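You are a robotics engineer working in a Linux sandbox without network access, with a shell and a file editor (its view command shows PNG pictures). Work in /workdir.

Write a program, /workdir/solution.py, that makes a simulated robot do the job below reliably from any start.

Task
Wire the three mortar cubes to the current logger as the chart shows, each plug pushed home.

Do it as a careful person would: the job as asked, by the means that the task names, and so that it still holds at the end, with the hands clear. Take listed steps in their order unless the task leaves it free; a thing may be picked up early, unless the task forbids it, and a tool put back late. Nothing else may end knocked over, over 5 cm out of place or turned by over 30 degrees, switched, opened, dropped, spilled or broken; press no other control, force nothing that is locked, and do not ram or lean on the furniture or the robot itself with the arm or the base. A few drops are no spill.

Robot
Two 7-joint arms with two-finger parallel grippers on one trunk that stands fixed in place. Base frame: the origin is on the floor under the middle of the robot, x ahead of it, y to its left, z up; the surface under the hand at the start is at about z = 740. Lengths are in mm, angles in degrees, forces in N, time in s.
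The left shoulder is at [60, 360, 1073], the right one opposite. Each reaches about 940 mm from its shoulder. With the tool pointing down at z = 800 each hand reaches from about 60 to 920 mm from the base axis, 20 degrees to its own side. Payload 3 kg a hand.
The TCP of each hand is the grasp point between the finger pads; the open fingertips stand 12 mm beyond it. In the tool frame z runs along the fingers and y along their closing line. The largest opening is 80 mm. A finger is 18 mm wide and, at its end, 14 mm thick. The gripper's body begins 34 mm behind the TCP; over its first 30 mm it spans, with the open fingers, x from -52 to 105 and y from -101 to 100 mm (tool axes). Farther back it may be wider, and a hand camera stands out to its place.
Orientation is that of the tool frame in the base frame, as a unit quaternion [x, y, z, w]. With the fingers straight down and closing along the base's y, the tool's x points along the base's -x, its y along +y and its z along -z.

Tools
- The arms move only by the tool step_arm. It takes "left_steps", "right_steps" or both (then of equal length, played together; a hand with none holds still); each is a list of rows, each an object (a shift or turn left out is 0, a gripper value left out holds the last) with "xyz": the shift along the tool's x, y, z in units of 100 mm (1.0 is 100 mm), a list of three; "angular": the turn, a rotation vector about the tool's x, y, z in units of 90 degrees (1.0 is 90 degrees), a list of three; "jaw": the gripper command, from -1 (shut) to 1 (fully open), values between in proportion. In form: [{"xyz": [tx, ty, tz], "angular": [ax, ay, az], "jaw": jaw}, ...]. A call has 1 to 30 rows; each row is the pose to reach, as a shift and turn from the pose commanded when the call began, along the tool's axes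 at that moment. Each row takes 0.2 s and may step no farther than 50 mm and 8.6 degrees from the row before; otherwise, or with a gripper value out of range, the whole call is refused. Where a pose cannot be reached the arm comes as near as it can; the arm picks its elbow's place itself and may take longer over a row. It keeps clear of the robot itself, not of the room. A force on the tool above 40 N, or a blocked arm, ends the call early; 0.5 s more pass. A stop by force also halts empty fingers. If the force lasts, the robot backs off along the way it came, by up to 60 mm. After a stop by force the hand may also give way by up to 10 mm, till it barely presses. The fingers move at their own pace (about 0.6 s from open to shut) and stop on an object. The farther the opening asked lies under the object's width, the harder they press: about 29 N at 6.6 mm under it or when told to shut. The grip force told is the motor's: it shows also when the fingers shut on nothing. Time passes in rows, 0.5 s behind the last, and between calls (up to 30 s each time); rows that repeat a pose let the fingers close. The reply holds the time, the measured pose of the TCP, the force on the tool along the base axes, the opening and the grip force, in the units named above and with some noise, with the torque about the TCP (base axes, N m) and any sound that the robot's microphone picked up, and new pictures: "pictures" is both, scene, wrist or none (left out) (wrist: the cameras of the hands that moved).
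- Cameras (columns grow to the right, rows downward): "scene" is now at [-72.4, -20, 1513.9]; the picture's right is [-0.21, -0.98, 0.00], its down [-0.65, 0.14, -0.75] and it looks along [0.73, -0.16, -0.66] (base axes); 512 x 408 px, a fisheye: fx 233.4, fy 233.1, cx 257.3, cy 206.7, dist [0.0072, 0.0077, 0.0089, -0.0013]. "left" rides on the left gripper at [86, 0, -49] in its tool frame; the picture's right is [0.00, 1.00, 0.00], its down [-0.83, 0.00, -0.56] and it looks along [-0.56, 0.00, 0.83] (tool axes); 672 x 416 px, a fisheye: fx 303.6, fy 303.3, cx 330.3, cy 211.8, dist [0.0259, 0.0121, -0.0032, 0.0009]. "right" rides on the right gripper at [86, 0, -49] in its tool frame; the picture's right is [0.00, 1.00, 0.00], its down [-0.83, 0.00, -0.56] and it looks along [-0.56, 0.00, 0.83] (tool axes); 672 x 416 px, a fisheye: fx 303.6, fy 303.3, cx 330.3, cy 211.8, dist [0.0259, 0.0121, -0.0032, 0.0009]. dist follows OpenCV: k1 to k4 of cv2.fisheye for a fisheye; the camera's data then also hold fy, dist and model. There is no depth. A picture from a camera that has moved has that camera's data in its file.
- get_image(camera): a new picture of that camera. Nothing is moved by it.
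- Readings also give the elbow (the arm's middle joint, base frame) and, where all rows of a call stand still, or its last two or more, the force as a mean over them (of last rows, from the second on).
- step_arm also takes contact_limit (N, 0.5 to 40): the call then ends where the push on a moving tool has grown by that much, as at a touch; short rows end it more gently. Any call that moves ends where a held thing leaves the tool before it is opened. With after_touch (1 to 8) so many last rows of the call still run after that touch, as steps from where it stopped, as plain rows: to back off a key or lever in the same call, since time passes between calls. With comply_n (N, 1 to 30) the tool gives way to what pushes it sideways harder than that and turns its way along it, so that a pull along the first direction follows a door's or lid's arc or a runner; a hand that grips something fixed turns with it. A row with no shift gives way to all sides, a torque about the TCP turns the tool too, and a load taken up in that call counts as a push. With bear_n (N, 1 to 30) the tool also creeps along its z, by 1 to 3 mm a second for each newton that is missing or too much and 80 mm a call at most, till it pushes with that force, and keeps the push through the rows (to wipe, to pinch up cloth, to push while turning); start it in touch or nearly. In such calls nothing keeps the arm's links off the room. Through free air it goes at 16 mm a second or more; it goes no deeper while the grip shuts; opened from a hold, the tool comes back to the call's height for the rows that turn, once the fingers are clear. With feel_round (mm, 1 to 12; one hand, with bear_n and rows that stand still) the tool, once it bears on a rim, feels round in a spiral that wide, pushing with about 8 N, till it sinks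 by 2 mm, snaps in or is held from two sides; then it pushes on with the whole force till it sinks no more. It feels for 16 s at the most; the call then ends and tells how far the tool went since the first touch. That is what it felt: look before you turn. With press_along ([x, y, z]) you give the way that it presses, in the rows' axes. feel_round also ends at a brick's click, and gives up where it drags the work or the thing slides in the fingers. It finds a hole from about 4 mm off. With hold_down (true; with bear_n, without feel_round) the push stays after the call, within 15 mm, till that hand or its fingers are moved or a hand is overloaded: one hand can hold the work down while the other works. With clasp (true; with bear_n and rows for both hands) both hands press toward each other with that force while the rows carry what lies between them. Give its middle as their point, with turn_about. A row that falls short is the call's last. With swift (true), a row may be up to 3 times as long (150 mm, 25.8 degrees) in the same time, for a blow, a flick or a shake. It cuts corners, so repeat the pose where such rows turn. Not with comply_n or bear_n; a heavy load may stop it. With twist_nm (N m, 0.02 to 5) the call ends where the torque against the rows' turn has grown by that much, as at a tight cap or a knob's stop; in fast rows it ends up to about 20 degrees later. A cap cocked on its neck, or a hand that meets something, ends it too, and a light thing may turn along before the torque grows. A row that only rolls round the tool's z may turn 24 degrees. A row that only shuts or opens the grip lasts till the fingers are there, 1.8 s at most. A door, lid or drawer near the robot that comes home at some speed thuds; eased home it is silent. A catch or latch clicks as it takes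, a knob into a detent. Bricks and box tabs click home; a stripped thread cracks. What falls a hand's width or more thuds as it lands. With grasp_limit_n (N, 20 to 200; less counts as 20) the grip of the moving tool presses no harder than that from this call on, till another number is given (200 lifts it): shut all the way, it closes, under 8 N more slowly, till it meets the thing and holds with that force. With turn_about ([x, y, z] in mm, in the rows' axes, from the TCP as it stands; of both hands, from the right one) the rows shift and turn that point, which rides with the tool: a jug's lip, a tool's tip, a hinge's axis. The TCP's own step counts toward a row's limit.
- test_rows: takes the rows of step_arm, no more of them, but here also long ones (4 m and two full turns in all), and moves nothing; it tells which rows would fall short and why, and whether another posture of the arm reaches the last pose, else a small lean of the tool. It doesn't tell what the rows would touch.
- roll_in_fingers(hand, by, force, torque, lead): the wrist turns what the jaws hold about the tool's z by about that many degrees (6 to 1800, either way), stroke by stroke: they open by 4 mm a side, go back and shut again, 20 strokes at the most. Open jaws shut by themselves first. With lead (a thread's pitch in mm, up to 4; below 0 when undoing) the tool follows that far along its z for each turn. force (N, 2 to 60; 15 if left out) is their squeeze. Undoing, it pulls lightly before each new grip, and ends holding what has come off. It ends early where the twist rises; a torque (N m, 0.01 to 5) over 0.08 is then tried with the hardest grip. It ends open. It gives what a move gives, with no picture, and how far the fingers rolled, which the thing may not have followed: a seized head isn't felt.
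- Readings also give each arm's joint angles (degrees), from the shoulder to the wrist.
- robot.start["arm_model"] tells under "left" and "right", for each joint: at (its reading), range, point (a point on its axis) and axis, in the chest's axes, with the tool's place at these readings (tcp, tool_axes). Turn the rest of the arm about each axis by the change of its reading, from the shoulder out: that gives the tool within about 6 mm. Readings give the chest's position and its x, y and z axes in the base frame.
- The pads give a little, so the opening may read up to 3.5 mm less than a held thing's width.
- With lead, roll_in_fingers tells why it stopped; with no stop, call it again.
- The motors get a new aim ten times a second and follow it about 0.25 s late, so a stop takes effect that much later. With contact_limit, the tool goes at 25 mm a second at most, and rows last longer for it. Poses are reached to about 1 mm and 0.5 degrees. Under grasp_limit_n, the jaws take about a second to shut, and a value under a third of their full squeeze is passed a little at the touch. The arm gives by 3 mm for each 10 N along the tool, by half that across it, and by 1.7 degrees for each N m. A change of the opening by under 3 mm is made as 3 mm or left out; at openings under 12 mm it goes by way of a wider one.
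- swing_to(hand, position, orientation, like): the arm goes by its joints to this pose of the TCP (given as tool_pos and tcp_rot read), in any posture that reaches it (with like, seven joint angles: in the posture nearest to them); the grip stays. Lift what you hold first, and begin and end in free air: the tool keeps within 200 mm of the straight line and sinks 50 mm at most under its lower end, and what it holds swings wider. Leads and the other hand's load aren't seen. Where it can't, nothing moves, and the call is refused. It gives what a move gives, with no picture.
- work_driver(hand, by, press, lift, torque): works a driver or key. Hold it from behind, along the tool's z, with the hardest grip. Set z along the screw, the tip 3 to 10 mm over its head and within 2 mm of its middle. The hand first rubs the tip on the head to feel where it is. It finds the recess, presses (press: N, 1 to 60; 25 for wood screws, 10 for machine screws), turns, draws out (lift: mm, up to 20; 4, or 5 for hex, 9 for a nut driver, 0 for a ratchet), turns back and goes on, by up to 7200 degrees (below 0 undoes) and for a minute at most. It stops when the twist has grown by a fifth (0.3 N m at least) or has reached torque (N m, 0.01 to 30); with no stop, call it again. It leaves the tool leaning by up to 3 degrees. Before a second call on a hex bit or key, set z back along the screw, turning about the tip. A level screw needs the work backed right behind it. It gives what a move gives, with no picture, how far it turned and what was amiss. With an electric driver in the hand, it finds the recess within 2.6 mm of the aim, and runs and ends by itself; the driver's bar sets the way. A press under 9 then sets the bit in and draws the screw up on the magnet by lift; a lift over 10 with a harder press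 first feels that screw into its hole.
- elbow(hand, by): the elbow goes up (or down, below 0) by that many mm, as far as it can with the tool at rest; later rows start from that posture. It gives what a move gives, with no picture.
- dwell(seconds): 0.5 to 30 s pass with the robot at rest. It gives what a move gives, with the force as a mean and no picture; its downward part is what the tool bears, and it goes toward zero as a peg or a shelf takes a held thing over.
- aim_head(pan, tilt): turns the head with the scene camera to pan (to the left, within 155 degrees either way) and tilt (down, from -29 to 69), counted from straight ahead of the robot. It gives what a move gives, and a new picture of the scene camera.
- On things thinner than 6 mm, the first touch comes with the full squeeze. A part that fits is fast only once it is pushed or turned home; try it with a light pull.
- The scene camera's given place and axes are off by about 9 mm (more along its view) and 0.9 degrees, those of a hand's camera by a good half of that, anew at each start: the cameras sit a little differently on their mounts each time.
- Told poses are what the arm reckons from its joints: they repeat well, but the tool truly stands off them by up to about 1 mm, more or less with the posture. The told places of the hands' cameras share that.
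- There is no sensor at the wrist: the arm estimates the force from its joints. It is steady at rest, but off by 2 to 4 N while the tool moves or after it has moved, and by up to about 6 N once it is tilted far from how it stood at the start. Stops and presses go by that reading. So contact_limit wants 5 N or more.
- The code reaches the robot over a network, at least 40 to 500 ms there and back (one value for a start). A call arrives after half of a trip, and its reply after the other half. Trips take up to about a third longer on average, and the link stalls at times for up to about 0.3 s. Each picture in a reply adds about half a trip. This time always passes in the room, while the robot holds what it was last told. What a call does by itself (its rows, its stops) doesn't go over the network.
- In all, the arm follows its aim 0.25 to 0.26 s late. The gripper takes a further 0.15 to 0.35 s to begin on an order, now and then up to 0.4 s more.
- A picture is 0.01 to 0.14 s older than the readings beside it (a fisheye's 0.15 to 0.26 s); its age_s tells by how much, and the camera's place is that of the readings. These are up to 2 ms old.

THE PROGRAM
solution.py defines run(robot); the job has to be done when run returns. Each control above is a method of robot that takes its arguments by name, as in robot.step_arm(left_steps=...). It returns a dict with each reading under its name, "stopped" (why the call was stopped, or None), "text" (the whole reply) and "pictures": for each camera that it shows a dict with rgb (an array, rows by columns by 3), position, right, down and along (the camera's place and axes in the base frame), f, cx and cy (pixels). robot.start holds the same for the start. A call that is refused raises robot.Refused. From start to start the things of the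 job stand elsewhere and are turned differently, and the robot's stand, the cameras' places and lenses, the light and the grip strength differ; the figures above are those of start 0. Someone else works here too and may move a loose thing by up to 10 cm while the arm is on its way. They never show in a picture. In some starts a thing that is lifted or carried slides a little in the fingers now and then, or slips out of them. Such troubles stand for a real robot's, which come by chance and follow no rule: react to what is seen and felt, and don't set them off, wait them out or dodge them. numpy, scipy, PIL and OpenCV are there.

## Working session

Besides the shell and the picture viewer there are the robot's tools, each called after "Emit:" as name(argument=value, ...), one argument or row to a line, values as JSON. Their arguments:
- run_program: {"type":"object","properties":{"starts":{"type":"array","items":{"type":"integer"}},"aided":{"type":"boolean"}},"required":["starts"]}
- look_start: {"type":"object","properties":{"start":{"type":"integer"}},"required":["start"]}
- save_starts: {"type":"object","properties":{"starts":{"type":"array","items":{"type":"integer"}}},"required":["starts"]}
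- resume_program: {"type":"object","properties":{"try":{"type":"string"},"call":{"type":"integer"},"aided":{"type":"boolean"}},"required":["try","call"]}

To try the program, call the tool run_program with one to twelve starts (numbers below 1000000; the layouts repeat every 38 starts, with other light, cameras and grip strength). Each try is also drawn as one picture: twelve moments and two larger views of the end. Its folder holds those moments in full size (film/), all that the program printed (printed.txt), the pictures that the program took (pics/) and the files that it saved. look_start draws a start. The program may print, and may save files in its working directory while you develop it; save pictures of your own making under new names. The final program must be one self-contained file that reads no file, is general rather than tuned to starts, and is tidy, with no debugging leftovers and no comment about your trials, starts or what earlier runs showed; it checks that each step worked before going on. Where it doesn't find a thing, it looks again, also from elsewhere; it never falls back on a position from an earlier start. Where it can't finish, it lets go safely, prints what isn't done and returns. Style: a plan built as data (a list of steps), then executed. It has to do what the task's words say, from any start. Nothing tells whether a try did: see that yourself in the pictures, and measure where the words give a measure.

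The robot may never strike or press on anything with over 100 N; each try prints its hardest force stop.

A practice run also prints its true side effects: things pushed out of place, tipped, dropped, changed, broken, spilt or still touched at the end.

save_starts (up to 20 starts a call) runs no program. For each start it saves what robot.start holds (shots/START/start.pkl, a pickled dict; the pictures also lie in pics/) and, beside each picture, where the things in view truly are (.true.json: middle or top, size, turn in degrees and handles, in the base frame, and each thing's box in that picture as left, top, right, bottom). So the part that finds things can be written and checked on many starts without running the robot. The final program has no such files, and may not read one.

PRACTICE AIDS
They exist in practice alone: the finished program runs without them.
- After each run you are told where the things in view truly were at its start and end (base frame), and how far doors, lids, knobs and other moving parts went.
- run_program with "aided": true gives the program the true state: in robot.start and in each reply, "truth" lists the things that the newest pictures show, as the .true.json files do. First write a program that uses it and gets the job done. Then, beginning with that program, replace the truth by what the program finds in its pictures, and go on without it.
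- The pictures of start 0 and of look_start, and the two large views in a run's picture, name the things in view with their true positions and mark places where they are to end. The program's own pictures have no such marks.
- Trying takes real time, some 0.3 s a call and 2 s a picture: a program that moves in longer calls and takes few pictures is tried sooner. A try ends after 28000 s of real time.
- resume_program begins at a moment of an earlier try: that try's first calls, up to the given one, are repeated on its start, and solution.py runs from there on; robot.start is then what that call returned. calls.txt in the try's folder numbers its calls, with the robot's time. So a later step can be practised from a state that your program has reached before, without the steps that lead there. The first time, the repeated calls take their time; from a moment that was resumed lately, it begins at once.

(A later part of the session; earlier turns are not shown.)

```bash
cd /workdir; ls; wc -l src/*; cat src/g_job.py
```

```text
__pycache__
build.sh
dev
old
pics
runs
shots
solution.py
src
start0
   120 src/a_head.py
   199 src/b_rig.py
   268 src/c_sockets.py
   319 src/d_plugs.py
    83 src/e_chart.py
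   164 src/f_grips.py
   740 src/g_job.py
    87 src/h_plan.py
  1980 total


# ---------------------------------------------------------------- the bench

TRAVEL_Z = 905.0                # fingertips pass over everything at this height of the TCP
VIEW_Z = 1000.0
HALF_WIDTH = 410.0              # how far to either side of the logger a hand stays over the table
OPEN = 80.0
AJAR = 22.0                     # an opening that lets go of a plug and spares its neighbours


class Bench:
    """What is known of the things and the leads, and how the hands get about to look at them."""

    def __init__(self, robot):
        self.rig = Rig(robot)
        self.things, self.cubes, self.logger = [], [], None
        self.leads, self.ends, self.links = [], [], []
        self.plans, self.edge, self.scanned = [], None, False
        self.fronts = []            # views of the things' faces
        self.ghosts = []            # what looked like a plug from afar, but not from near
        self.checked = set()        # the things whose plugs were seen to be in since a lead was last moved

    # ---- getting about

    def parked(self, hand):
        return np.array([390.0, 400.0 * SIDE[hand], 1060.0])

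    def rise(self):
        """Lifts the hands that are down among the things."""
        low = [hand for hand in HANDS if self.rig.aim[hand][0][2] < TRAVEL_Z - 10]
        if low:
            self.rig.go({hand: [((*self.rig.aim[hand][0][:2], TRAVEL_Z), None)] for hand in low})

    def swing(self, hand, position, angles):
        """Takes a hand to a place high over the bench."""
        here = self.rig.aim[hand][0]
        if here[2] < VIEW_Z - 50:
            self.rig.move(hand, (*here[:2], VIEW_Z - 40))
        self.rig.swing(hand, position, angles)

    def park(self, hand):
        if np.linalg.norm(self.rig.aim[hand][0] - self.parked(hand)) > 20:
            self.swing(hand, self.parked(hand), (0, 0, 0))

    def visit(self, hand, position, angles, opening=OPEN, look=True):
        """Brings one hand to a pose in free air, with the other out of its way, and looks from there."""
        rig = self.rig
        self.rise()
        self.park(HANDS[hand == "left"])
        angles = (rig.wrist_yaw(hand, position, angles[0]), *angles[1:])
        if np.linalg.norm(rig.aim[hand][0] - self.parked(hand)) < 20 or abs(rig.state[hand + "_joint angles"][2]) > 25:
            self.swing(hand, rig.within_reach(hand, np.array([*position[:2], VIEW_Z - 30]), angles), angles)
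        low = position[2] < TRAVEL_Z
        reply = rig.move(hand, (*position[:2], max(position[2], TRAVEL_Z)), angles, opening=opening, look=look and not low)
        if low:
            reply = rig.lower(hand, position, look=look)
        return rig.view(hand, reply) if look else None

    def peer(self, hand, position, angles):
        """A view from a pose, or from as near to it as the hand reaches."""
        return self.visit(hand, self.rig.within_reach(hand, np.array(position, float), angles), angles)

    def nearest_hand(self, position):
        return min(HANDS, key=lambda hand: np.linalg.norm(position - self.rig.shoulder[hand]))

    def allowed(self, hand, place):
        """Whether a hand can work there: over the table, and with the other one parked."""
        return (abs(place[1] - self.logger.first_middle[1]) < HALF_WIDTH
                and np.linalg.norm((place - self.parked(HANDS[hand == "left"]))[:2]) > 265)

    def withdraw(self):
        self.rise()
        for hand in HANDS:
            self.park(hand)

    # ---- finding the sockets

    def others(self, thing):
        return [other for other in self.things if other is not thing]

    def survey(self):
        """Finds the things by their sockets, and from the same pictures how the hands' cameras sit."""
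        rig, views = self.rig, []
        for hand in HANDS:
            self.swing(hand, np.array([480.0, 160.0 * SIDE[hand], 980.0]), (0, 25, 0))
        for x in (480.0, 600.0, 400.0):
            views += rig.look({hand: ((x, 160 * SIDE[hand], 980), (0, 25, 0)) for hand in HANDS})
            if len(pair_groups(views)) >= 4:
                break
        else:
            raise Setback("the sockets were not found")
        places = np.array([group[0]["places"].mean(0) for group in pair_groups(views)])
        front = np.array([np.median(places[:, 0]), (places[:, 1].min() + places[:, 1].max()) / 2 - 60, TABLE_Z])
        stations = [((120, 40, 150, 0, 0, 0), (120, -260, 150, 0, 0, 0)),
                    ((140, 290, 150, 0, 0, 0), (120, -40, 150, 0, 0, 0)),
                    ((160, 300, 145, -35, 15, 0), (140, -150, 145, 35, 15, 0)),
                    ((140, 180, 150, 35, 0, 0), (140, -180, 150, -35, 0, 0)),
                    ((170, 200, 160, 0, 20, -20), (160, -160, 160, 0, 20, 20))]
        for aside in (0.0, 50.0, -50.0):
            for station in stations:
                views += rig.look({hand: (front + (-back, left + aside, up), angles)
                                   for hand, (back, left, up, *angles) in zip(HANDS, station)})
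            groups = [group for group in pair_groups(views) if len(group) > 1]
            if len(groups) >= 6:
                groups = sorted(sorted(groups, key=len)[-6:], key=lambda group: -group[0]["places"][0, 1])
                tracks = [[pair["rings"][k] for pair in group] for group in groups for k in (0, 1)]
                places, rig.mount = adjust(tracks, np.concatenate([group[0]["places"] for group in groups]), rig.mount, 1e3)
                low = places[:, 2] < (places[:, 2].min() + places[:, 2].max()) / 2
                if low.sum() == 6:
                    places[:, 2] = heights = TABLE_Z + np.where(low, *SOCKET_HEIGHTS)
                    places, rig.mount = adjust(tracks, places, rig.mount, 0.3)
                    places[:, 2] = heights
                    self.logger = Thing(places[low])
                    self.cubes = [Thing(pair) for pair in places[~low].reshape(3, 2, 3)]
                    self.things, self.fronts = [self.logger] + self.cubes, views
                    note("things", [(thing.middle, round(thing.yaw, 1)) for thing in self.things])
                    return
        raise Setback("not all sockets were found")

    def refind(self, thing):
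        """Looks where a thing stands now, from other places too; gives the views."""
        wanted, views, plugs, before = thing.free(), [], [], thing.middle
        middle = np.mean([thing.socket(i) for i in wanted], 0) if wanted else thing.middle
        for number, (back, left) in enumerate(((95, 0), (140, 50), (140, -50), (210, 0))):
            views.append(self.peer(self.nearest_hand(middle), (middle[0] - back, middle[1] + left, TRAVEL_Z + 10), (0, 5, 0)))
            plugs += seated_plugs(views[-1], thing) if any(thing.plugged) else []
            seen = thing.locate(views, self.others(thing), 135.0, plugs if thing.is_logger else ())
            if (len(seen) >= (4 if number < 2 else 3) if thing.is_logger else
                    len(seen) == 2 or thing.square_up(views[-1], self.others(thing), min(seen, default=None))):
                thing.backed &= bool(thing.middle[0] > before[0] - 3)
                note(" refound", thing.name, thing.middle, round(thing.yaw, 1), "moved", thing.middle - before, "looks", number + 1, seen)
                return views
        raise Setback(f"{thing.name} was not found again")

    def read_chart(self):
        """Reads the chart, the cubes' letters and the channels' numbers, and so which cube goes to which sockets."""
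        logger, chart = self.logger, None
        x, y, _ = logger.middle
        for hand, back, left in (("left", 40, 20), ("right", 40, -40), ("left", 110, 90), ("right", 110, -110)):
            chart = chart or chart_links(self.peer(hand, (x - back, y + left, 1020), (0, 45, 0)), np.array([x + 200, y, 880]))
            letters = spell([names_above(self.fronts, cube, 0.0, 50.0) for cube in self.cubes], LETTERS)
            digits = spell([names_above(self.fronts, logger, left, 80.0) for left in logger.offsets.reshape(3, 2).mean(1)], DIGITS)
            if chart and letters and digits:
                break
            if not (letters and digits):
                self.fronts = [self.peer(self.nearest_hand(thing.middle), thing.point(-back - 60, left / 2, 110), (0, 10, 0))
                               for thing in self.things]
        else:
            raise Setback("the names could not be read" if chart else "the chart could not be read")
        logger.channels = digits
        for cube, letter in zip(self.cubes, letters):
            cube.name = "cube " + letter
            self.links.append((cube, digits.index(chart[letter])))
        note("links", [(cube.name, digits[pair]) for cube, pair in self.links])

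    def ends_in(self, thing):
        return [end for end in self.ends if end["socket"] and end["socket"][0] is thing]

    def wired(self):
        return all(end["home"] for end in self.ends)

    def check_plugs(self, thing):
        """Looks whether the plugs in a thing are still home; one that has come out is loose again."""
        views = self.refind(thing)
        for end in self.ends_in(thing):
            index = end["socket"][1]
            fits, (x, y, _) = [plug_at(view, thing, index) for view in views], thing.socket(index)
            for back, left in ((-10, 0), (20, 60), (20, -60)):
                if max(fits)[0] < 0.45:
                    views.append(self.peer(self.nearest_hand(thing.middle), (x - back, y + left, TRAVEL_Z + 20), (0, -10, 0)))
                    fits.append(plug_at(views[-1], thing, index))
            score, out = max(fits)
            note("  check", thing.name, index, np.array([out]), round(score, 2), len(fits), "home", end["home"], "call", len(LOG))
            if score > 0.25:
                end.update(out=out, home=end["home"] and out < 4.0)
            elif thing.ring_shows(views, index):
                thing.plugged[index], self.scanned = False, False
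                end.update(socket=None, home=False, snapped=False, stirred=True)
        self.checked.add(thing)

    # ---- finding the leads

    def flatten(self, view, low, high, cell=1.0):
        return Plan(view, low, high, [hull for thing in self.things for hull in thing.hulls()], cell)

    def table_views(self):
        """Plans of the table's two halves as the hands see them from above; then more, from other places."""
        rig, (x, y, _), angles, plans = self.rig, self.logger.middle, (0, -18, 0), []
        self.rise()
        for back, left in ((120, 0), (80, 70), (80, -70), (190, 0)):
            places = {hand: rig.within_reach(hand, np.array([x - back, y + left + 160 * SIDE[hand], VIEW_Z]), angles) for hand in HANDS}
            for hand in [] if plans else sorted(HANDS, key=lambda hand: rig.aim[hand][0][2]):
                self.swing(hand, places[hand], angles)
            views = rig.look({hand: (places[hand], angles) for hand in HANDS}, opening=OPEN)
            audit_call()
            plans += [self.flatten(view, (x - 390, view.position[1] - 330), (x + 40, view.position[1] + 330)) for view in views]
            self.plans = plans[:2]
            yield plans

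    def sighted(self, plans, expected=()):
        """The plugs that show in some plans; where one is expected, it is enough that it shows from under a cable."""
        plugs = [dict(plug, score=plug["score"] - 0.0003 * np.linalg.norm((plug["place"] - plan.view.position)[:2]))
                 for plan in plans
                 for plug in find_plugs(plan) + [refine_plug(plan, end["colour"], end["place"], end["yaw"]) for end in expected]]
        return distinct([plug for plug in plugs if plug["score"] > 0.12
                         and sum(overlap(plug, ghost) for ghost in self.ghosts) <= (plug["score"] > 0.75)])

    def find_leads(self):
        """Finds the twelve plugs and which of them belong together."""
        for plans in self.table_views():
            plugs = self.sighted(plans)
            leads = [lead for colour in COLOURS for lead in folded_leads(plans, [plug for plug in plugs if plug["colour"] == colour])]
            if len(leads) == 6 and all(plug["score"] > 0.4 for lead in leads for plug in lead):
                break
        if len(leads) < 6 or any(min(a["score"], b["score"]) < 0.4 and unlike(a, b) > 30 for a, b in leads):
            raise Setback("not all plugs were found")
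        self.leads, self.scanned = leads, True
        self.edge = max(plan.front_edge() for plan in self.plans)
        note("edge", self.edge)
        for lead in self.leads:
            for end, partner in (lead, lead[::-1]):
                end.update(partner=partner, socket=None, home=False, snapped=False, out=0.0, misses=0,
                           seen=True, seen_at=end["place"], stirred=False, sent=None, tries=[])
                self.ends.append(end)
        audit(self)

    def scan(self, wanted):
        """Looks where the loose plugs lie now; looks from other places too if the wanted one does not show."""
        if self.scanned and wanted["seen"]:
            return
        loose = [end for end in self.ends if end["socket"] is None]
        for plans in self.table_views():
            found = follow(loose, self.sighted(plans, loose))
            if any(end is wanted and plug for end, plug in zip(loose, found)):
                break
        place = next(plug or end for end, plug in zip(loose, found) if end is wanted)["place"]
        for thing in self.things:
            if thing.gap(place) < 110 and not thing.shows([plan.view for plan in plans]):
                note(" not shown", thing.name)
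                before = [thing.socket(0), thing.socket(-1)]
                self.refind(thing)
                if np.abs(np.subtract(before, [thing.socket(0), thing.socket(-1)])).max() > 10:
                    raise Setback(f"{thing.name} had been moved")
        for end, plug in zip(loose, found):
            end["seen"] = plug is not None
            if plug:
                tries = end["tries"] if apart(end, plug) < 15 else []
                end.update(plug, seen_at=plug["place"], stirred=False, sent=None, tries=tries)
        self.scanned = True
        audit(self)

    def inspect(self, hand, end):
        """Looks straight down on a plug from near; gives the plan and the plug's cable."""
        place = end["place"]
        view = self.peer(hand, (place[0] + 72, place[1], TRAVEL_Z), (0, -14, 0))
        plan = self.flatten(view, place[:2] - (300, 300), place[:2] + (140, 300), 0.7)
        plug = refine_plug(plan, end["colour"], place, end["yaw"])
        if plug["score"] < 0.4:
            nearby = find_plugs(self.flatten(view, place[:2] - 60, place[:2] + 60, 0.7))
            plug = max([plug] + [p for p in nearby if p["colour"] == end["colour"] and apart(p, end) < 22], key=lambda p: p["score"])
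< truncated lines 282-521 >
...(index)  # DBG
        angles, views = (rig.wrist_yaw(hand, over, thing.yaw), tilt, 0), []
        side = math.copysign(30.0, over[1] - end["partner"]["place"][1])
        self.bring((*rig.aim[hand][0][:2], TRAVEL_Z - 20))
        for left in (-side, side):
            self.send(end, over, thing.yaw)
            self.bring((over[0], over[1] + left, TRAVEL_Z), angles)
            views.append(self.glance())
            seen = thing.locate(views, self.others(thing), 14.0)
            if index in seen and len(seen) >= min(len(thing.free()), 2):
                break
        note(" lined up", seen, thing.socket(index) - was, round(thing.yaw, 1), "w", rig.width(hand), "F", rig.force(hand), "side", left == side)
        if not 8.5 < rig.width(hand) < 12.5:
            raise Setback("a plug slipped from the fingers")
        if not seen:
            self.lay_down(HANDS)
            self.refind(thing)
            raise Setback(f"{thing.name} was not where it had been seen")
        before = self.approach(thing, index, tilt, tip, -30.0)
        self.glance((*before[:2], TRAVEL_Z - 25), (rig.wrist_yaw(hand, before, thing.yaw), tilt, 0))
        eye = (self.glance(before).position - rig.position(hand)) @ rig.axes(hand)
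        pitch, raised = held_plug(self.held["sheets"], eye, end["colour"], tip, tilt)
        note(" held", pitch, round(raised, 1), "call", len(LOG))
        pickle.dump((self.held["sheets"], eye, end["colour"], tip, tilt), open(f"held_{len(LOG)}.pkl", "wb"))
        if (abs(pitch) > 12.0 or abs(raised) > 6.5) and end["misses"] < 2:
            end["misses"] += 1
            raise Setback("a plug has turned in the fingers")

    def sinks(self, hand, ahead):
        """How far the held plug follows a small move downward; with its pin in a socket it hardly does."""
        rig, start = self.rig, self.rig.position(hand)
        relief = 1.5 + 0.4 * max(-rig.force(hand) @ ahead, 0.0)
        rig.move(hand, start - relief * ahead - 4.5 * UP, step=2.5, rest=1)
        sunk = start[2] - rig.position(hand)[2]
        note("  wiggle", rig.position(hand) - start, rig.force(hand))
        rig.shift(hand, 4.5 * UP, step=3)
        return sunk

    def feel_in(self, thing, index, tilt, tip):
        """Feels the held plug into its socket; gives whether its pin is in, and whether it went in cleanly.

        A thing may give way before a pin that has missed, so depth alone does not show that the pin is in."""
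        rig, hand, ahead, snaps = self.rig, self.held["hand"], heading(thing.yaw), self.rig.snaps
        rig.move(hand, self.approach(thing, index, tilt, tip, -11.0), step=8, rest=1)
        rig.press(hand, ahead, FEELING, 10, feel_round=min(4 + 1.5 * self.held["end"]["misses"], 9))
        reply = rig.state  # DBG
        back, aside, down = (rig.position(hand) + rig.axes(hand) @ tip - thing.socket(index)) @ tool_axes(thing.yaw)
        turned = abs(angles_of(rig.axes(hand))[1] - tilt)
        note(" feel", 4, np.array([-back, aside, -down]), round(turned, 1), reply.get("heard"), reply.get(f"the {hand} tool went since the first touch"), rig.force(hand), rig.width(hand), str(reply["stopped"])[30:50], "call", len(LOG))
        if rig.snaps > snaps:
            return True, True
        sunk = self.sinks(hand, ahead) if back < -4.0 else math.inf
        return sunk < 3.2, sunk < 1.7 and turned < 2.0 and back < -7.0 and max(abs(aside), abs(down)) < 3.0

    def shove(self, hand, end, shoulder, tilt):
        """Shuts the fingers behind a plug in its socket, slides its thing to the rail and pushes the plug home.

        A plug jams under a push that is not straight, so the hand gives way sideways, and a thing that
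        has slid far, and has turned by it, is left to be looked at first. Gives how far the hand went."""
        rig, thing = self.rig, end["socket"][0]
        ahead, snaps = heading(thing.yaw), rig.snaps
        for back in (12.0, 19.0):
            rig.lower(hand, shoulder - (back + 0.15 * tilt) * ahead + 6 * UP)
            rig.move(hand, opening=0.0, rest=3)
            if rig.width(hand) < 6.0:
                break
            rig.move(hand, opening=AJAR, rest=3)
        start, angles, width = rig.position(hand), (thing.yaw, tilt, 0), rig.width(hand)
        free = itertools.takewhile(lambda way: room(self.others(thing), start + way * ahead, angles, width) > -3
                                   and rig.spare_reach(hand, start + way * ahead, angles) > -10, range(0, 170, 5))
        goal = start + max([*free, 20]) * ahead
        thing.backed = bool(rig.move(hand, goal, step=1.6, contact_limit=SLIDING)["stopped"])
        note(" shove width", width, "went", (rig.position(hand) - start) @ tool_axes(thing.yaw) * (-1, 1, -1), "of", round(np.linalg.norm(goal - start)), "snap", rig.snaps > snaps, "backed", thing.backed, "call", len(LOG))
        for _ in range(2):
            if not (end["home"] or rig.snaps > snaps) and thing.backed and (rig.position(hand) - start) @ ahead < 18.0:
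                rig.press(hand, ahead, LATCHING, 12, comply_n=1.0)
                reply = rig.state  # DBG
                note("  latch", (rig.position(hand) - start) @ tool_axes(thing.yaw) * (-1, 1, -1), angles_of(rig.axes(hand)) - angles, rig.force(hand), "snap", rig.snaps > snaps, reply["stopped"])
                end["home"] = end["snapped"]
        if rig.snaps > snaps:
            end["home"] = end["snapped"] = True
        rig.move(hand, opening=AJAR, rest=3)
        return rig.position(hand) - start

    def insert(self, end, thing, index, tilt, tip):
        """Plugs the held plug in, lets go of it and sees where that has left the thing."""
        rig, hand = self.rig, self.held["hand"]
        self.line_up(thing, index, tilt, tip)
        ahead, snaps, shift = heading(thing.yaw), rig.snaps, np.zeros(3)
        is_in, clean = self.feel_in(thing, index, tilt, tip)
        pin, snapped = rig.position(hand) + rig.axes(hand) @ tip, rig.snaps > snaps
        thing.plugged[index] = True
        end.update(socket=(thing, index), home=snapped, snapped=snapped, out=5.0, misses=end["misses"] + (not clean))
        if not is_in:
            rig.shift(hand, -45.0 * ahead, step=6)
            self.lay_down(HANDS)
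            return self.check_plugs(thing)
        self.held = None
        place = thing.point(-50, thing.offsets[index])
        end.update(place=place, seen_at=place, yaw=thing.yaw, sent=None)
        rig.move(hand, opening=AJAR, rest=3)
        if clean and not (snapped and thing.backed):
            shoulder = np.array([*(pin - (PIN_LENGTH + BODY_LENGTH) * ahead)[:2], thing.middle[2]])
            shift = self.shove(hand, end, shoulder, tilt)
        rig.shift(hand, 45 * UP, step=15)
        slid = (pin + shift - thing.socket(index)) @ ahead - PIN_LENGTH - 2.5
        note(" slid", round(slid, 1), "home", end["home"], "clean", clean)
        if slid > 5.0 or abs(shift @ heading(thing.yaw + 90)) > 4.0:
            thing.middle = thing.middle + slid * ahead
            if end["home"]:
                self.refind(thing)

    def ways(self, thing, index):
        """The hands and tilts with which a socket can be reached, also once its thing has slid to the rail."""
        place = thing.socket(index) + (self.slide(thing) - 12) * heading(thing.yaw)
        return [(hand, tilt) for hand, tilt in itertools.product(HANDS, TILTS)
                if self.rig.spare_reach(hand, place, (thing.yaw, tilt, 0)) > 0]

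    def astride(self, end):
        """Brings a hand over a plug that is in its socket; gives the hand, its tilt and where the plug's body ends."""
        thing, index = end["socket"]
        self.check_plugs(thing)
        if not end["socket"]:
            raise Setback("a plug has come out of its socket")
        ways = sorted(self.ways(thing, index), key=lambda way: way[1])
        if not ways:
            raise Setback(f"{thing.name} is out of reach")
        (hand, tilt), ahead = ways[0], heading(thing.yaw)
        shoulder = thing.socket(index) - (BODY_LENGTH + max(end["out"], 0.0 if end["home"] else 4.0)) * ahead
        self.visit(hand, shoulder - 14.0 * ahead + 50 * UP, (thing.yaw, tilt, 0), AJAR, look=False)
        self.scanned = False
        self.checked.discard(thing)
        return hand, tilt, shoulder

    def push_home(self, end):
        """Goes back to a plug that is in its socket and shoves it."""
        thing = end["socket"][0]
        hand, tilt, shoulder = self.astride(end)
        ahead = heading(thing.yaw)
        thing.middle = thing.middle + max(self.shove(hand, end, shoulder, tilt) @ ahead - 6.0, 0.0) * ahead
        self.rig.shift(hand, 45 * UP, step=15)
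        self.refind(thing)

    def turn_back(self, end):
        """Turns a cube by a plug in it, with a finger to either side of that plug; the cube lags a little."""
        rig, thing = self.rig, end["socket"][0]
        hand, tilt, shoulder = self.astride(end)
        pivot, start, path = thing.point(PIVOT, 0.0), shoulder + 2.0 * heading(thing.yaw) + 7 * UP, []
        for turn in np.linspace(0.0, -thing.askew() - math.copysign(5.0, thing.askew()), 12):
            pose = (pivot + Rotation.from_euler("z", turn, degrees=True).apply(start - pivot), (thing.yaw + turn, tilt, 0))
            if room(self.others(thing), *pose, AJAR) < 0:
                break
            path.append(pose)
        if len(path) < 3:
            raise Setback(f"there is no room to turn {thing.name}")
        rig.lower(hand, start)
        rig.go({hand: path[1:]}, contact_limit=14.0)
        thing.yaw, thing.backed = rig.angles(hand)[0], False
        thing.middle = pivot - PIVOT * heading(thing.yaw)
        note(" turned", thing.name, round(path[0][1][0], 1), "->", round(thing.yaw, 1), len(path), rig.state["stopped"], rig.force(hand), "call", len(LOG))
        rig.shift(hand, 45 * UP, step=15)
        self.refind(thing)

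    def set_back(self, thing):
        """Turns a cube that stands askew; otherwise pushes a thing to the rail by the plug that stands out farthest."""
        end = min(self.ends_in(thing), key=lambda end: (not end["home"], thing.socket(end["socket"][1])[0]))
        note("set back", thing.name, thing.middle - thing.first_middle, round(thing.yaw, 1), "call", len(LOG))
        if end["home"] and not thing.is_logger and abs(thing.askew()) > 12:
            return self.turn_back(end)
        return self.push_home(end)

    def slide(self, thing):
        """How far a thing can be expected to slide before it meets the rail."""
        lines = [other.middle[0] + (0.0 if other.backed else 10.0) for other in self.things]
        return 0.0 if thing.backed else max(lines) - thing.middle[0]

    def in_the_way(self, thing, index):
        """The things that stand so far out that the hand would meet them at this socket."""
        place = thing.socket(index) + (self.slide(thing) * (not thing.is_logger) - 24) * heading(thing.yaw) + 8 * UP
        return [other for other in self.others(thing)
                if not other.backed and room([other], place, (thing.yaw, TILTS[0], 0), AJAR) < -2]

    def reachable(self, thing, index):
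        """Whether all that is in the way of a socket can be pushed back by a plug in it."""
        return all(map(self.ends_in, self.in_the_way(thing, index)))

    def choose(self, plan, end, path, ways):
        """The hand and the grip that promise to get a plug on with the least trouble."""
        rig = self.rig
        seated = [other["socket"][0].socket(other["socket"][1]) for other in self.ends
                  if other["socket"] and other["colour"] == end["colour"]]
        grips = [grip for grip in cable_grips(plan, end["colour"], path)
                 if all(np.linalg.norm(grip.spot - place) > 135 for place in seated)]
        if end["score"] > 0.3:
            grips += plug_grips(plan, end, TILTS)
            if Grip(end["place"], end["yaw"], TILTS[0], AJAR).room(self.things) < 8:
                grips += rakes(plan, end, path)
        options = []
        for grip, hand in itertools.product(grips, HANDS):
            spare = grip.spare_reach(rig, hand)
            if spare > 0 and self.allowed(hand, grip.spot) and grip.spot[0] > self.edge + 5:
                cost = EFFORT[grip.kind] + grip.trouble + self.awkward(hand, grip) + max(60 - spare, 0) / 600
                tried = [np.linalg.norm(spot - grip.spot) for kind, spot in end["tries"] if kind == grip.kind]
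                cost += sum(0.8 if distance < (35 if grip.length else 5) else 0.4 for distance in tried)
                if grip.kind in ("plug", "move"):
                    cost += grip.angles[1] / 200 + 0.7 * (grip.kind == "plug" and (hand, grip.angles[1]) not in ways)
                options.append((cost, hand, grip))
        for cost, hand, grip in sorted(options, key=lambda option: option[0]):
            if grip.room(self.things) > (2 if grip.kind == "rake" else 4):
                note(" choice", grip.kind, hand, "cost", round(cost, 2), "trouble", round(grip.trouble, 2), "tilt", grip.angles[1], "yaw", round(rig.wrist_yaw(hand, grip.position, grip.angles[0])), "along", round((grip.spot - end["place"]) @ heading(end["yaw"])))
                end["tries"].append((grip.kind, grip.spot))
                return hand, grip
        raise Setback("a plug lies where it cannot be taken")

    def plug_in(self, end, thing, index):
        """Takes one end of a lead to its socket or, where it cannot be taken as it lies, frees it first."""
        if end["socket"]:
            return self.push_home(end)
        for other in self.in_the_way(thing, index):
            if self.ends_in(other):
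                return self.push_home(self.ends_in(other)[0])
        self.scan(end)
        note("plug", end["colour"], [e is end for e in self.ends].index(True), end["place"][:2], round(end["yaw"]), "seen", end["seen"], "->", thing.name, index, "t", self.rig.state["t"], "call", len(LOG))
        ways = self.ways(thing, index)
        if not ways:
            raise Setback("the socket is out of reach")
        hands = {hand for hand, _ in ways}
        takers = sorted(hands, key=lambda hand: self.awkward(hand, Grip(end["place"], end["yaw"], TILTS[0], AJAR)))
        above = end["place"] + (72, 0, TRAVEL_Z - PLUG_Z)
        lookers = [hand for hand in takers if self.rig.spare_reach(hand, above, (0, -14, 0)) > -30 and self.allowed(hand, above)]
        plan, path = self.inspect((lookers + [self.nearest_hand(end["place"])])[0], end) if end["seen"] else self.seek(end)
        hand, grip = self.choose(plan, end, path, ways)
        if grip.kind == "rake":
            return self.rake(hand, end, grip)
        if grip.kind == "cable":
            return self.draw_out(hand, end, grip, hands)
        tip, tilt = self.take(hand, end, grip, plan), grip.angles[1]
        if grip.kind == "plug" and (hand, tilt) in ways:
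            return self.insert(end, thing, index, tilt, tip)
        return self.lay_down(hands)
```

```bash
cd /workdir; cat src/h_plan.py; cat src/a_head.py; cat dev/ed.py; cat build.sh
```

```text
# ---------------------------------------------------------------- the plan

Step = collections.namedtuple("Step", "what action done tries ready", defaults=[lambda: True])
PATIENCE = 14                   # tries of a step before the others get their turn
TIME_LIMIT = 6000.0


def hangs(job, lead):
    """Whether a lead runs over the table's front edge soon behind a plug."""
    return any((tail(end) - 130 * heading(end["yaw"]))[0] < job.edge for end in lead)


def moves_for(job, lead, link):
    """Which plug of a lead goes to which socket, untwisted; the farther plug goes first if there is room to take it."""
    (cube, channel), pole = link, COLOURS.index(lead[0]["colour"])
    ends = sorted(lead, key=lambda end: -np.cross(facing(lead), end["place"])[2])
    sockets = sorted([(cube, pole), (job.logger, 2 * channel + pole)], key=lambda socket: -socket[0].socket(socket[1])[1])
    moves = sorted(((end, *socket) for end, socket in zip(ends, sockets)), key=lambda move: -move[0]["place"][0])
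    farther = moves[0][0]
    return moves if Grip(farther["place"], farther["yaw"], TILTS[0], AJAR).room(job.things) > 4 else moves[::-1]


def best_moves(job):
    """Hanging leads go first, then the farthest; each goes to a cube near it, at sockets that are free to reach by then."""
    leads = sorted(job.leads, key=lambda lead: (not hangs(job, lead), -lead[0]["place"][0] - lead[1]["place"][0]))
    in_the_way, options = functools.cache(job.in_the_way), []
    for orders in itertools.product(itertools.permutations(job.links), repeat=len(COLOURS)):
        links, moves, cost = dict(zip(COLOURS, map(iter, orders))), [], 0.0
        for lead in leads:
            link = next(links[lead[0]["colour"]])
            cost += (((lead[0]["place"] - 150 * facing(lead))[1] - link[0].middle[1]) / 300) ** 2
            for end, thing, index in moves_for(job, lead, link):
                cost += len(set(in_the_way(thing, index)) - {move[1] for move in moves})
                moves.append((end, thing, index))
        options.append((cost, moves))
    return min(options, key=lambda option: option[0])[1]


def opening_steps(job):
    return [Step("find the cubes and the logger", job.survey, lambda: job.things, 3),
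            Step("read the chart", job.read_chart, lambda: job.links, 3),
            Step("find the six leads", job.find_leads, lambda: job.leads, 3)]


def wiring_steps(job):
    plugging = [Step(f"plug a {end['colour']} lead into {thing.socket_name(index)}",
                     functools.partial(job.plug_in, end, thing, index), functools.partial(end.get, "home"), 42,
                     functools.partial(job.reachable, thing, index))
                for end, thing, index in best_moves(job)]
    checking = [Step(f"check the plugs in {thing.name}", functools.partial(job.check_plugs, thing),
                     functools.partial(job.checked.__contains__, thing), 6, job.wired) for thing in job.things]
    tidying = [Step(f"set {thing.name} back", functools.partial(job.set_back, thing), thing.in_place, 6,
                    functools.partial(job.ends_in, thing)) for thing in job.things]
    return tidying + plugging + checking


def execute(job, steps):
    """Repeats the first step that is ready till its check holds, and so on; gives what is not done."""
    tries, reasons, troubles = collections.Counter(), {}, (Setback, job.rig.robot.Refused, ValueError, cv2.error)
    while job.rig.state["t"] < TIME_LIMIT:
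        due = [step for step in steps if not step.done() and tries[step] < step.tries]
        if not due:
            break
        step = min(due, key=lambda step: (not step.ready(), tries[step] // PATIENCE))
        tries[step] += 1
        try:
            step.action()
        except troubles as trouble:
            reasons[step] = trouble
            note("SETBACK", str(trouble)[:150] if isinstance(trouble, Setback) else "BUG " + traceback.format_exc(), "call", len(LOG))
            with contextlib.suppress(*troubles):
                job.recover()
    return [f"{step.what} ({reasons.get(step, 'no success')})" for step in steps if not step.done()]


def run(robot):
    job, failures = Job(robot), []
    for step in opening_steps(job):
        failures = failures or execute(job, [step])
    failures = failures or execute(job, wiring_steps(job))
    try:
        job.withdraw()
    except (Setback, robot.Refused) as trouble:
        failures.append(f"take the hands back ({trouble})")
    print("not done: " + "; ".join(failures) if failures else "all six leads are plugged home")
import collections
import contextlib
import functools
import itertools
import math

import cv2
import numpy as np
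from scipy import ndimage, optimize
from scipy.spatial.transform import Rotation

HANDS = ("left", "right")
SIDE = {"left": 1.0, "right": -1.0}
TABLE_Z = 740.0
UP = np.array([0.0, 0.0, 1.0])


class Setback(Exception):
    """Something that kept a step from being done this time."""


# ---------------------------------------------------------------- geometry

def unit(v):
    v = np.asarray(v, float)
    return v / np.maximum(np.linalg.norm(v, axis=-1, keepdims=True), 1e-9)


def heading(yaw):
    """The level direction that is turned by yaw degrees from the base's x."""
    return np.array([math.cos(math.radians(yaw)), math.sin(math.radians(yaw)), 0.0])


def yaw_of(v):
    return math.degrees(math.atan2(v[1], v[0]))


def wrap(angle):
    return (angle + 180.0) % 360.0 - 180.0


def tool_axes(yaw=0.0, tilt=0.0, roll=0.0):
    """Fingers down, facing along yaw with the camera behind; tilt puts the fingertips ahead."""
    return Rotation.from_euler("ZYX", [yaw, -tilt, roll], degrees=True).as_matrix() @ np.diag([-1.0, 1.0, -1.0])


def angles_of(axes):
    yaw, pitch, roll = Rotation.from_matrix(axes @ np.diag([-1.0, 1.0, -1.0])).as_euler("ZYX", degrees=True)
    return np.array([yaw, -pitch, roll])


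class View:
    """A fisheye picture with its camera; mount is the correction of the camera's seat (mm, radians)."""

    def __init__(self, data, hand=None, mount=None):
        self.hand = hand
        self.rgb = np.ascontiguousarray(data["rgb"])
        u, _, v = np.linalg.svd(np.array([data["right"], data["down"], data["along"]], float).T)
        self.told = (np.array(data["position"], float), u @ v)
        self.f = np.array([data["f"], data["fy"]], float)
        self.c = np.array([data["cx"], data["cy"]], float)
        self.k = np.array(data["dist"], float)
        self.seat(np.zeros(6) if mount is None else mount)

    def seat(self, mount):
        position, axes = self.told
        self.position = position + axes @ mount[:3]
        self.axes = axes @ Rotation.from_rotvec(mount[3:]).as_matrix()

    def rings(self):
        return find_rings(self)

    def _stretch(self, angle):
        a = angle * angle
        return 1 + a * (self.k[0] + a * (self.k[1] + a * (self.k[2] + a * self.k[3])))

    def project(self, points):
        q = (np.asarray(points, float) - self.position) @ self.axes
        radius = np.maximum(np.hypot(q[..., 0], q[..., 1]), 1e-9)
        angle = np.arctan2(radius, q[..., 2])
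        return q[..., :2] * (angle * self._stretch(angle) / radius)[..., None] * self.f + self.c

    def ray(self, pixels):
        m = (np.asarray(pixels, float) - self.c) / self.f
        bent = np.maximum(np.linalg.norm(m, axis=-1), 1e-9)
        angle = bent
        for _ in range(8):
            angle = bent / self._stretch(angle)
        return np.concatenate([m * (np.sin(angle) / bent)[..., None], np.cos(angle)[..., None]], -1) @ self.axes.T

    def meet(self, pixels, point, normal):
        """Where the pixels' rays meet a plane."""
        rays = self.ray(pixels)
        return self.position + rays * (((point - self.position) @ normal) / (rays @ normal))[..., None]

    def inside(self, pixels, margin=2.0):
        height, width = self.rgb.shape[:2]
        x, y = pixels[..., 0], pixels[..., 1]
        in_circle = np.hypot(x - self.c[0], y - self.c[1]) < 0.5 * width - 12.0
        return in_circle & (x > margin) & (y > margin) & (x < width - 1 - margin) & (y < height - 1 - margin)

    def behind_fingers(self, points):
        """Whether points lie in the part of the picture that the hand's own fingers can cover."""
        pixels = self.project(points) - self.c
        aside = np.abs(pixels[..., 0])
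        return (pixels[..., 1] > 78.0 + 1.4 * np.maximum(aside - 190.0, 0.0))

    def sample(self, points):
        """The colours seen at a 2-D array of points, and which of the points are in the picture."""
        pixels = self.project(points).astype(np.float32)
        colours = cv2.remap(self.rgb.astype(np.float32), pixels[..., 0], pixels[..., 1], cv2.INTER_LINEAR,
                            borderMode=cv2.BORDER_REPLICATE)
        return colours, self.inside(pixels)


def grid(origin, row_step, column_step, rows, columns):
    return (np.asarray(origin, float) + np.arange(rows)[:, None, None] * np.asarray(row_step, float)
            + np.arange(columns)[None, :, None] * np.asarray(column_step, float))

def sub(p, pairs):
    p='/workdir/src/'+p; s=open(p).read()
    for a,b in pairs:
        if isinstance(a,tuple):
            i=s.index(a[0]); j=s.index(a[1],i) if a[1] else len(s); s=s[:i]+b+s[j:]
        else:
            assert s.count(a)==1,(p,a,s.count(a)); s=s.replace(a,b)
    open(p,'w').write(s)
#!/bin/sh
cd /workdir && cat src/*.py dev/dbg.py > solution.py && python3 -m py_compile solution.py
```

```bash
cd /workdir; sed -n 278,524p src/g_job.py
```

```text
        sought = [spot for kind, spot in end["tries"] if kind == "seek"]
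        y = (partner["place"][1] + end["seen_at"][1]) / 2 + (0, 90, -90)[len(sought) % 3]
        position = np.array([x - 140, y, VIEW_Z + 60])
        view = self.peer(self.nearest_hand(position), position, (0, -18, 0))
        plan = self.flatten(view, (x - 420, view.position[1] - 480), (x + 40, view.position[1] + 480))
        cables = free_cables(plan, end["colour"], self.strangers(end))
        taken = [other["place"] for other in self.strangers(end)]
        starts = cable_start(plan, partner) if partner["socket"] else loose_starts(plan, partner, taken)
        guesses = [end["seen_at"]] + ([end["sent"]["place"]] if end["sent"] else [])
        plug, path = far_end(plan, cables, end["colour"], starts, guesses, taken + sought[-2:])
        note(" sought", plug["place"], round(plug["yaw"]), round(plug["score"], 2), "call", len(LOG))
        end.update(plug)
        end["tries"].append(("seek", plug["place"]))
        return plan, path


# ---------------------------------------------------------------- the job

TILTS = (10.0, 16.0, 22.0)      # with which a plug is taken and plugged in; more tilt reaches farther
EFFORT = {"plug": 0.0, "rake": 0.8, "move": 0.9, "cable": 1.2}      # of the ways to get at a plug
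PIVOT = 100.0                   # how far behind its face a cube turns when a plug in it is pushed aside
FEELING, SLIDING, LATCHING = 12.0, 22.0, 29.0       # pushes on a plug


class Job(Bench):
    """The handling of the leads."""

    def __init__(self, robot):
        super().__init__(robot)
        self.held = None

    def recover(self):
        """After a setback: lays down what is held, opens the fingers whatever they may hold, and lifts the hands."""
        self.scanned = False
        try:
            if self.held:
                self.lay_down(HANDS)
        finally:
            self.held = None
            for hand in HANDS:
                if self.rig.width(hand) < AJAR - 8:
                    self.let_go(hand)
        self.rise()

    # ---- taking plugs and laying them down

    def send(self, end, place, yaw):
        """Notes where a plug is being taken."""
        end["sent"], end["partner"]["stirred"], self.scanned = {"place": np.array(place), "yaw": yaw}, True, False
        self.checked.clear()

    def hover(self, hand, grip, look=False):
        return self.visit(hand, grip.position + 60 * UP, grip.angles, grip.opening, look)

    def set_down(self, hand, position):
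        """Lowers the fingers till they touch; gives how far above the position that was."""
        self.scanned = False
        self.rig.move(hand, position + 12 * UP, step=18.0, contact_limit=9)
        self.rig.move(hand, position - 4 * UP, step=2.0, contact_limit=5)
        return self.rig.position(hand)[2] - position[2]

    def let_go(self, hand, opening=AJAR):
        self.held = None
        self.rig.shift(hand, 0.8 * UP)
        self.rig.jaws(hand, opening)
        self.rig.shift(hand, 50 * UP, step=15)

    def hold(self, hand, end, grip):
        self.held = {"hand": hand, "end": end, "grip": grip, "turn": 0.0 if grip.length else wrap(end["yaw"] - grip.angles[0])}
        self.send(end, end["place"], end["yaw"])

    def bring(self, position, angles=None):
        """Carries what is held; where its cable is caught, puts it back where it was taken."""
        rig, hand, end, grip = self.rig, self.held["hand"], self.held["end"], self.held["grip"]
        if not rig.haul(hand, position, angles):
            self.send(end, end["place"], end["yaw"])
            end["tries"] += [(kind, grip.spot) for kind in (["cable"] if grip.length else ["plug", "move"] * 2)]
            back = (rig.wrist_yaw(hand, grip.position, grip.angles[0]), *grip.angles[1:])
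            if rig.haul(hand, (*grip.position[:2], rig.aim[hand][0][2]), back, limit=9.0):
                self.set_down(hand, grip.position + 4 * UP)
            self.let_go(hand, 36.0)
            raise Setback("a cable was caught")

    def take(self, hand, end, grip, plan):
        """Takes a plug by its body; gives the place of the pin's tip in the tool frame."""
        rig, axis, aside = self.rig, heading(end["yaw"]), heading(end["yaw"] + 90)
        near = self.flatten(self.hover(hand, grip, look=True), end["place"][:2] - 70, end["place"][:2] + 70, 0.5)
        again = refine_plug(near, end["colour"], end["place"], end["yaw"])
        note(" hover", round(again["score"], 2), (again["place"] - end["place"]) @ tool_axes(end["yaw"]), round(wrap(again["yaw"] - end["yaw"]), 1))
        if again["score"] < 0.0:
            end["stirred"] = end["partner"]["stirred"] = True
            raise Setback("a plug was not where it had been seen")
        position = grip.position + np.clip((again["place"] - end["place"]) @ aside, -5, 5) * (again["score"] > 0.5) * aside
        above = self.set_down(hand, position)
        table = above if abs(above) < 2.2 else 0.5
        if above < 6.0:
            rig.move(hand, position + max(table + grip.rise, above + 0.3) * UP, step=4)
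            rig.jaws(hand, 0.0)
        note(" touch", round(above, 1), "rise", grip.rise, "opening", grip.opening, "width", rig.width(hand))
        if not 9.0 < rig.width(hand) < 11.7:
            end["stirred"] = True
            end["tries"] += [("plug", grip.spot), ("move", grip.spot)]
            self.let_go(hand, grip.opening)
            raise Setback("a plug could not be taken")
        self.hold(hand, end, grip)
        tip = end["place"] + (BODY_LENGTH / 2 + PIN_LENGTH) * axis + table * UP
        tip = (tip - rig.position(hand)) @ tool_axes(*grip.angles) * (1, 0, 1)
        covered = litter(plan, clutter_about(plan, end)[0], end["place"], end["yaw"], (0, 40), (5, 11)).min() > 2
        if covered and room(self.things, rig.aim[hand][0] - 36 * axis, grip.angles, 11.0) > 4:
            note(" backing out")
            self.bring(rig.aim[hand][0] + 5 * UP - 36 * axis)
        return tip

    def awkward(self, hand, grip):
        """What it costs a hand to turn as a grip needs."""
        yaw = self.rig.wrist_yaw(hand, grip.position, grip.angles[0])
        return abs(yaw) / 900 + self.rig.strain(hand, grip.position, yaw) / 100

    def resting_place(self, hands):
        """A bare spot on which the held plug can be laid, and from which one of these hands can take it."""
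        rig, hand, end = self.rig, self.held["hand"], self.held["end"]
        ahead, (yaw_now, tilt, _) = self.held["grip"].length, rig.angles(hand)
        here = rig.position(hand) + ahead * heading(yaw_now)
        best, least = (self.held["grip"], end["place"], end["yaw"]), math.inf
        spots = itertools.product(np.arange(self.edge + 65, self.logger.middle[0] - 90, 20.0),
                                  self.logger.middle[1] + np.arange(-340, 341, 20.0), (-60, -30, 0, 30, 60))
        for x, y, turn in spots:
            place, yaw = np.array([x, y, PLUG_Z]), yaw_now + turn
            cost = np.linalg.norm((place - here)[:2]) / 100 + abs(turn) / 90
            if cost < least and np.linalg.norm(place - end["partner"]["place"]) < 480:
                mine = Grip(place - ahead * heading(yaw), yaw, tilt, AJAR)
                next_one = Grip(place, yaw + self.held["turn"], TILTS[0], AJAR)
                cost += abs(rig.wrist_yaw(hand, place, yaw) - yaw) + rig.strain(hand, place, yaw) / 10
                cost += max(self.edge + 30 - (place - max(ahead + 30, 100) * heading(next_one.angles[0]))[0], 0) / 20
                takers = [other for other in hands if next_one.spare_reach(rig, other) > 15 and self.allowed(other, place)]
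                if cost < least and takers and mine.spare_reach(rig, hand) > 0 and self.allowed(hand, mine.spot):
                    cost += min(self.awkward(other, next_one) for other in takers)
                    cost += 40 * (1 - bare_share(self.plans, place, next_one.angles[0]))
                    if cost < least and min(mine.room(self.things), next_one.room(self.things)) > 12:
                        best, least = (mine, place, next_one.angles[0]), cost
        note(" lay down", best[1], round(best[2]), round(least, 2))
        return best

    def trailing_place(self):
        """A spot to which a cable that is pinched far from its plug can be drawn, so that the plug trails into the open."""
        rig, hand, end, grip = self.rig, self.held["hand"], self.held["end"], self.held["grip"]
        partner = end["partner"]
        slack = CABLE_LENGTH - grip.length if partner["socket"] else math.inf
        best, least = (grip, end["place"], end["yaw"]), math.inf
        for x, y in itertools.product(np.arange(self.edge + 20, self.logger.middle[0] - 90, 20.0),
                                      self.logger.middle[1] + np.arange(-400, 401, 20.0)):
            mine = Grip((x, y, PLUG_Z), *grip.angles[:2], AJAR)
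            way = end["place"] - mine.spot
            drawn = max(np.linalg.norm(way) - 0.9 * grip.length, 0.0)
            next_one = Grip(end["place"] - drawn * unit(way), yaw_of(way), TILTS[0], AJAR)
            cost = abs(110 - drawn) / 30 + np.linalg.norm(mine.spot - grip.spot) / 200
            if (cost < least and np.linalg.norm(mine.spot - partner["place"]) < slack and self.allowed(hand, mine.spot)
                    and mine.spare_reach(rig, hand) > 0 and mine.room(self.things) > 12):
                cost += 10 * (1 - bare_share(self.plans, next_one.spot, yaw_of(way))) + max(15 - next_one.room(self.things), 0) / 10
                if cost < least:
                    best, least = (mine, next_one.spot, yaw_of(way)), cost
        note(" lay trail", best[0].spot, best[1], round(least, 2))
        return best

    def lay_down(self, hands):
        rig, hand = self.rig, self.held["hand"]
        grip, *pose = self.trailing_place() if self.held["grip"].length > 130 else self.resting_place(hands)
        yaw, here = rig.wrist_yaw(hand, grip.position, grip.angles[0]), rig.aim[hand][0]
        self.send(self.held["end"], *pose)
        self.bring((*here[:2], TRAVEL_Z - 20))
        self.bring((*grip.position[:2], TRAVEL_Z - 20), (yaw, *grip.angles[1:]))
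        self.set_down(hand, grip.position + 4 * UP)
        self.let_go(hand)

    def rake(self, hand, end, grip):
        """Draws a plug that lies too near the things toward the robot, with shut fingers."""
        rig = self.rig
        for way in np.arange(20.0, 150.0, 8.0):
            after = Grip(end["place"] - (way, 0, 0), end["yaw"], TILTS[0], AJAR)
            if after.room(self.things) > 14:
                break
        self.hover(hand, grip)
        self.set_down(hand, grip.position)
        note(" rake", grip.spot, grip.angles[1], "touch", round(rig.position(hand)[2] - grip.position[2], 1), "way", round(way))
        self.send(end, after.spot, end["yaw"])
        rig.shift(hand, 0.6 * UP)
        rig.haul(hand, rig.aim[hand][0] - (way + 12, 0, 0), limit=6.0)
        rig.go({hand: [(rig.aim[hand][0] + (6, 0, 2), None), (rig.aim[hand][0] + (6, 0, 50), None)]}, step=15)

    def draw_out(self, hand, end, grip, hands):
        """Pinches a plug's cable, draws the plug out from under what lies on it, and lays it on a bare spot."""
        rig = self.rig
        self.hover(hand, grip)
        self.set_down(hand, grip.position)
        above = rig.position(hand)[2] - grip.position[2]  # DBG
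        rig.shift(hand, 0.3 * UP)
        rig.jaws(hand, 0.0)
        on_cone = grip.length < BODY_LENGTH / 2 + CONE_LENGTH + FINGER_WIDTH / 2 + 2
        note(" draw out", round(grip.length), "touch", round(above, 1), "width", rig.width(hand))
        if not 0.3 < rig.width(hand) < (10.5 if on_cone else 4.5):
            self.let_go(hand, grip.opening)
            raise Setback("a cable could not be pinched")
        self.hold(hand, end, grip)
        self.lay_down(hands)

    # ---- plugging in

    def approach(self, thing, index, tilt, tip, depth):
        """The TCP's position with the pin's tip that deep in a socket."""
        return thing.socket(index) + depth * heading(thing.yaw) - tool_axes(thing.yaw, tilt) @ tip

    def glance(self, position=None, angles=None):
        """Lowers the held plug and looks; keeps what shows between the fingers."""
        rig, hand = self.rig, self.held["hand"]
        view = rig.view(hand, rig.lower(hand, position, angles, look=True))
        sheet = view.sample(rig.position(hand) + SHEET @ rig.axes(hand).T)[0]
        self.held.setdefault("sheets", []).append(sheet / np.percentile(view.rgb, 75))
        return view

    def line_up(self, thing, index, tilt, tip):
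        """Brings the held plug before its socket; sees that this is where it was, and that the plug still sits true."""
        rig, hand, end = self.rig, self.held["hand"], self.held["end"]
        over = self.approach(thing, index, tilt, tip, -60.0)
        was = thing.socket(index)  # DBG
        angles, views = (rig.wrist_yaw(hand, over, thing.yaw), tilt, 0), []
        side = math.copysign(30.0, over[1] - end["partner"]["place"][1])
        self.bring((*rig.aim[hand][0][:2], TRAVEL_Z - 20))
        for left in (-side, side):
            self.send(end, over, thing.yaw)
            self.bring((over[0], over[1] + left, TRAVEL_Z), angles)
            views.append(self.glance())
            seen = thing.locate(views, self.others(thing), 14.0)
            if index in seen and len(seen) >= min(len(thing.free()), 2):
                break
        note(" lined up", seen, thing.socket(index) - was, round(thing.yaw, 1), "w", rig.width(hand), "F", rig.force(hand), "side", left == side)
        if not 8.5 < rig.width(hand) < 12.5:
            raise Setback("a plug slipped from the fingers")
        if not seen:
            self.lay_down(HANDS)
            self.refind(thing)
            raise Setback(f"{thing.name} was not where it had been seen")
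        before = self.approach(thing, index, tilt, tip, -30.0)
        self.glance((*before[:2], TRAVEL_Z - 25), (rig.wrist_yaw(hand, before, thing.yaw), tilt, 0))
        eye = (self.glance(before).position - rig.position(hand)) @ rig.axes(hand)
        pitch, raised = held_plug(self.held["sheets"], eye, end["colour"], tip, tilt)
        note(" held", pitch, round(raised, 1), "call", len(LOG))
        pickle.dump((self.held["sheets"], eye, end["colour"], tip, tilt), open(f"held_{len(LOG)}.pkl", "wb"))
```

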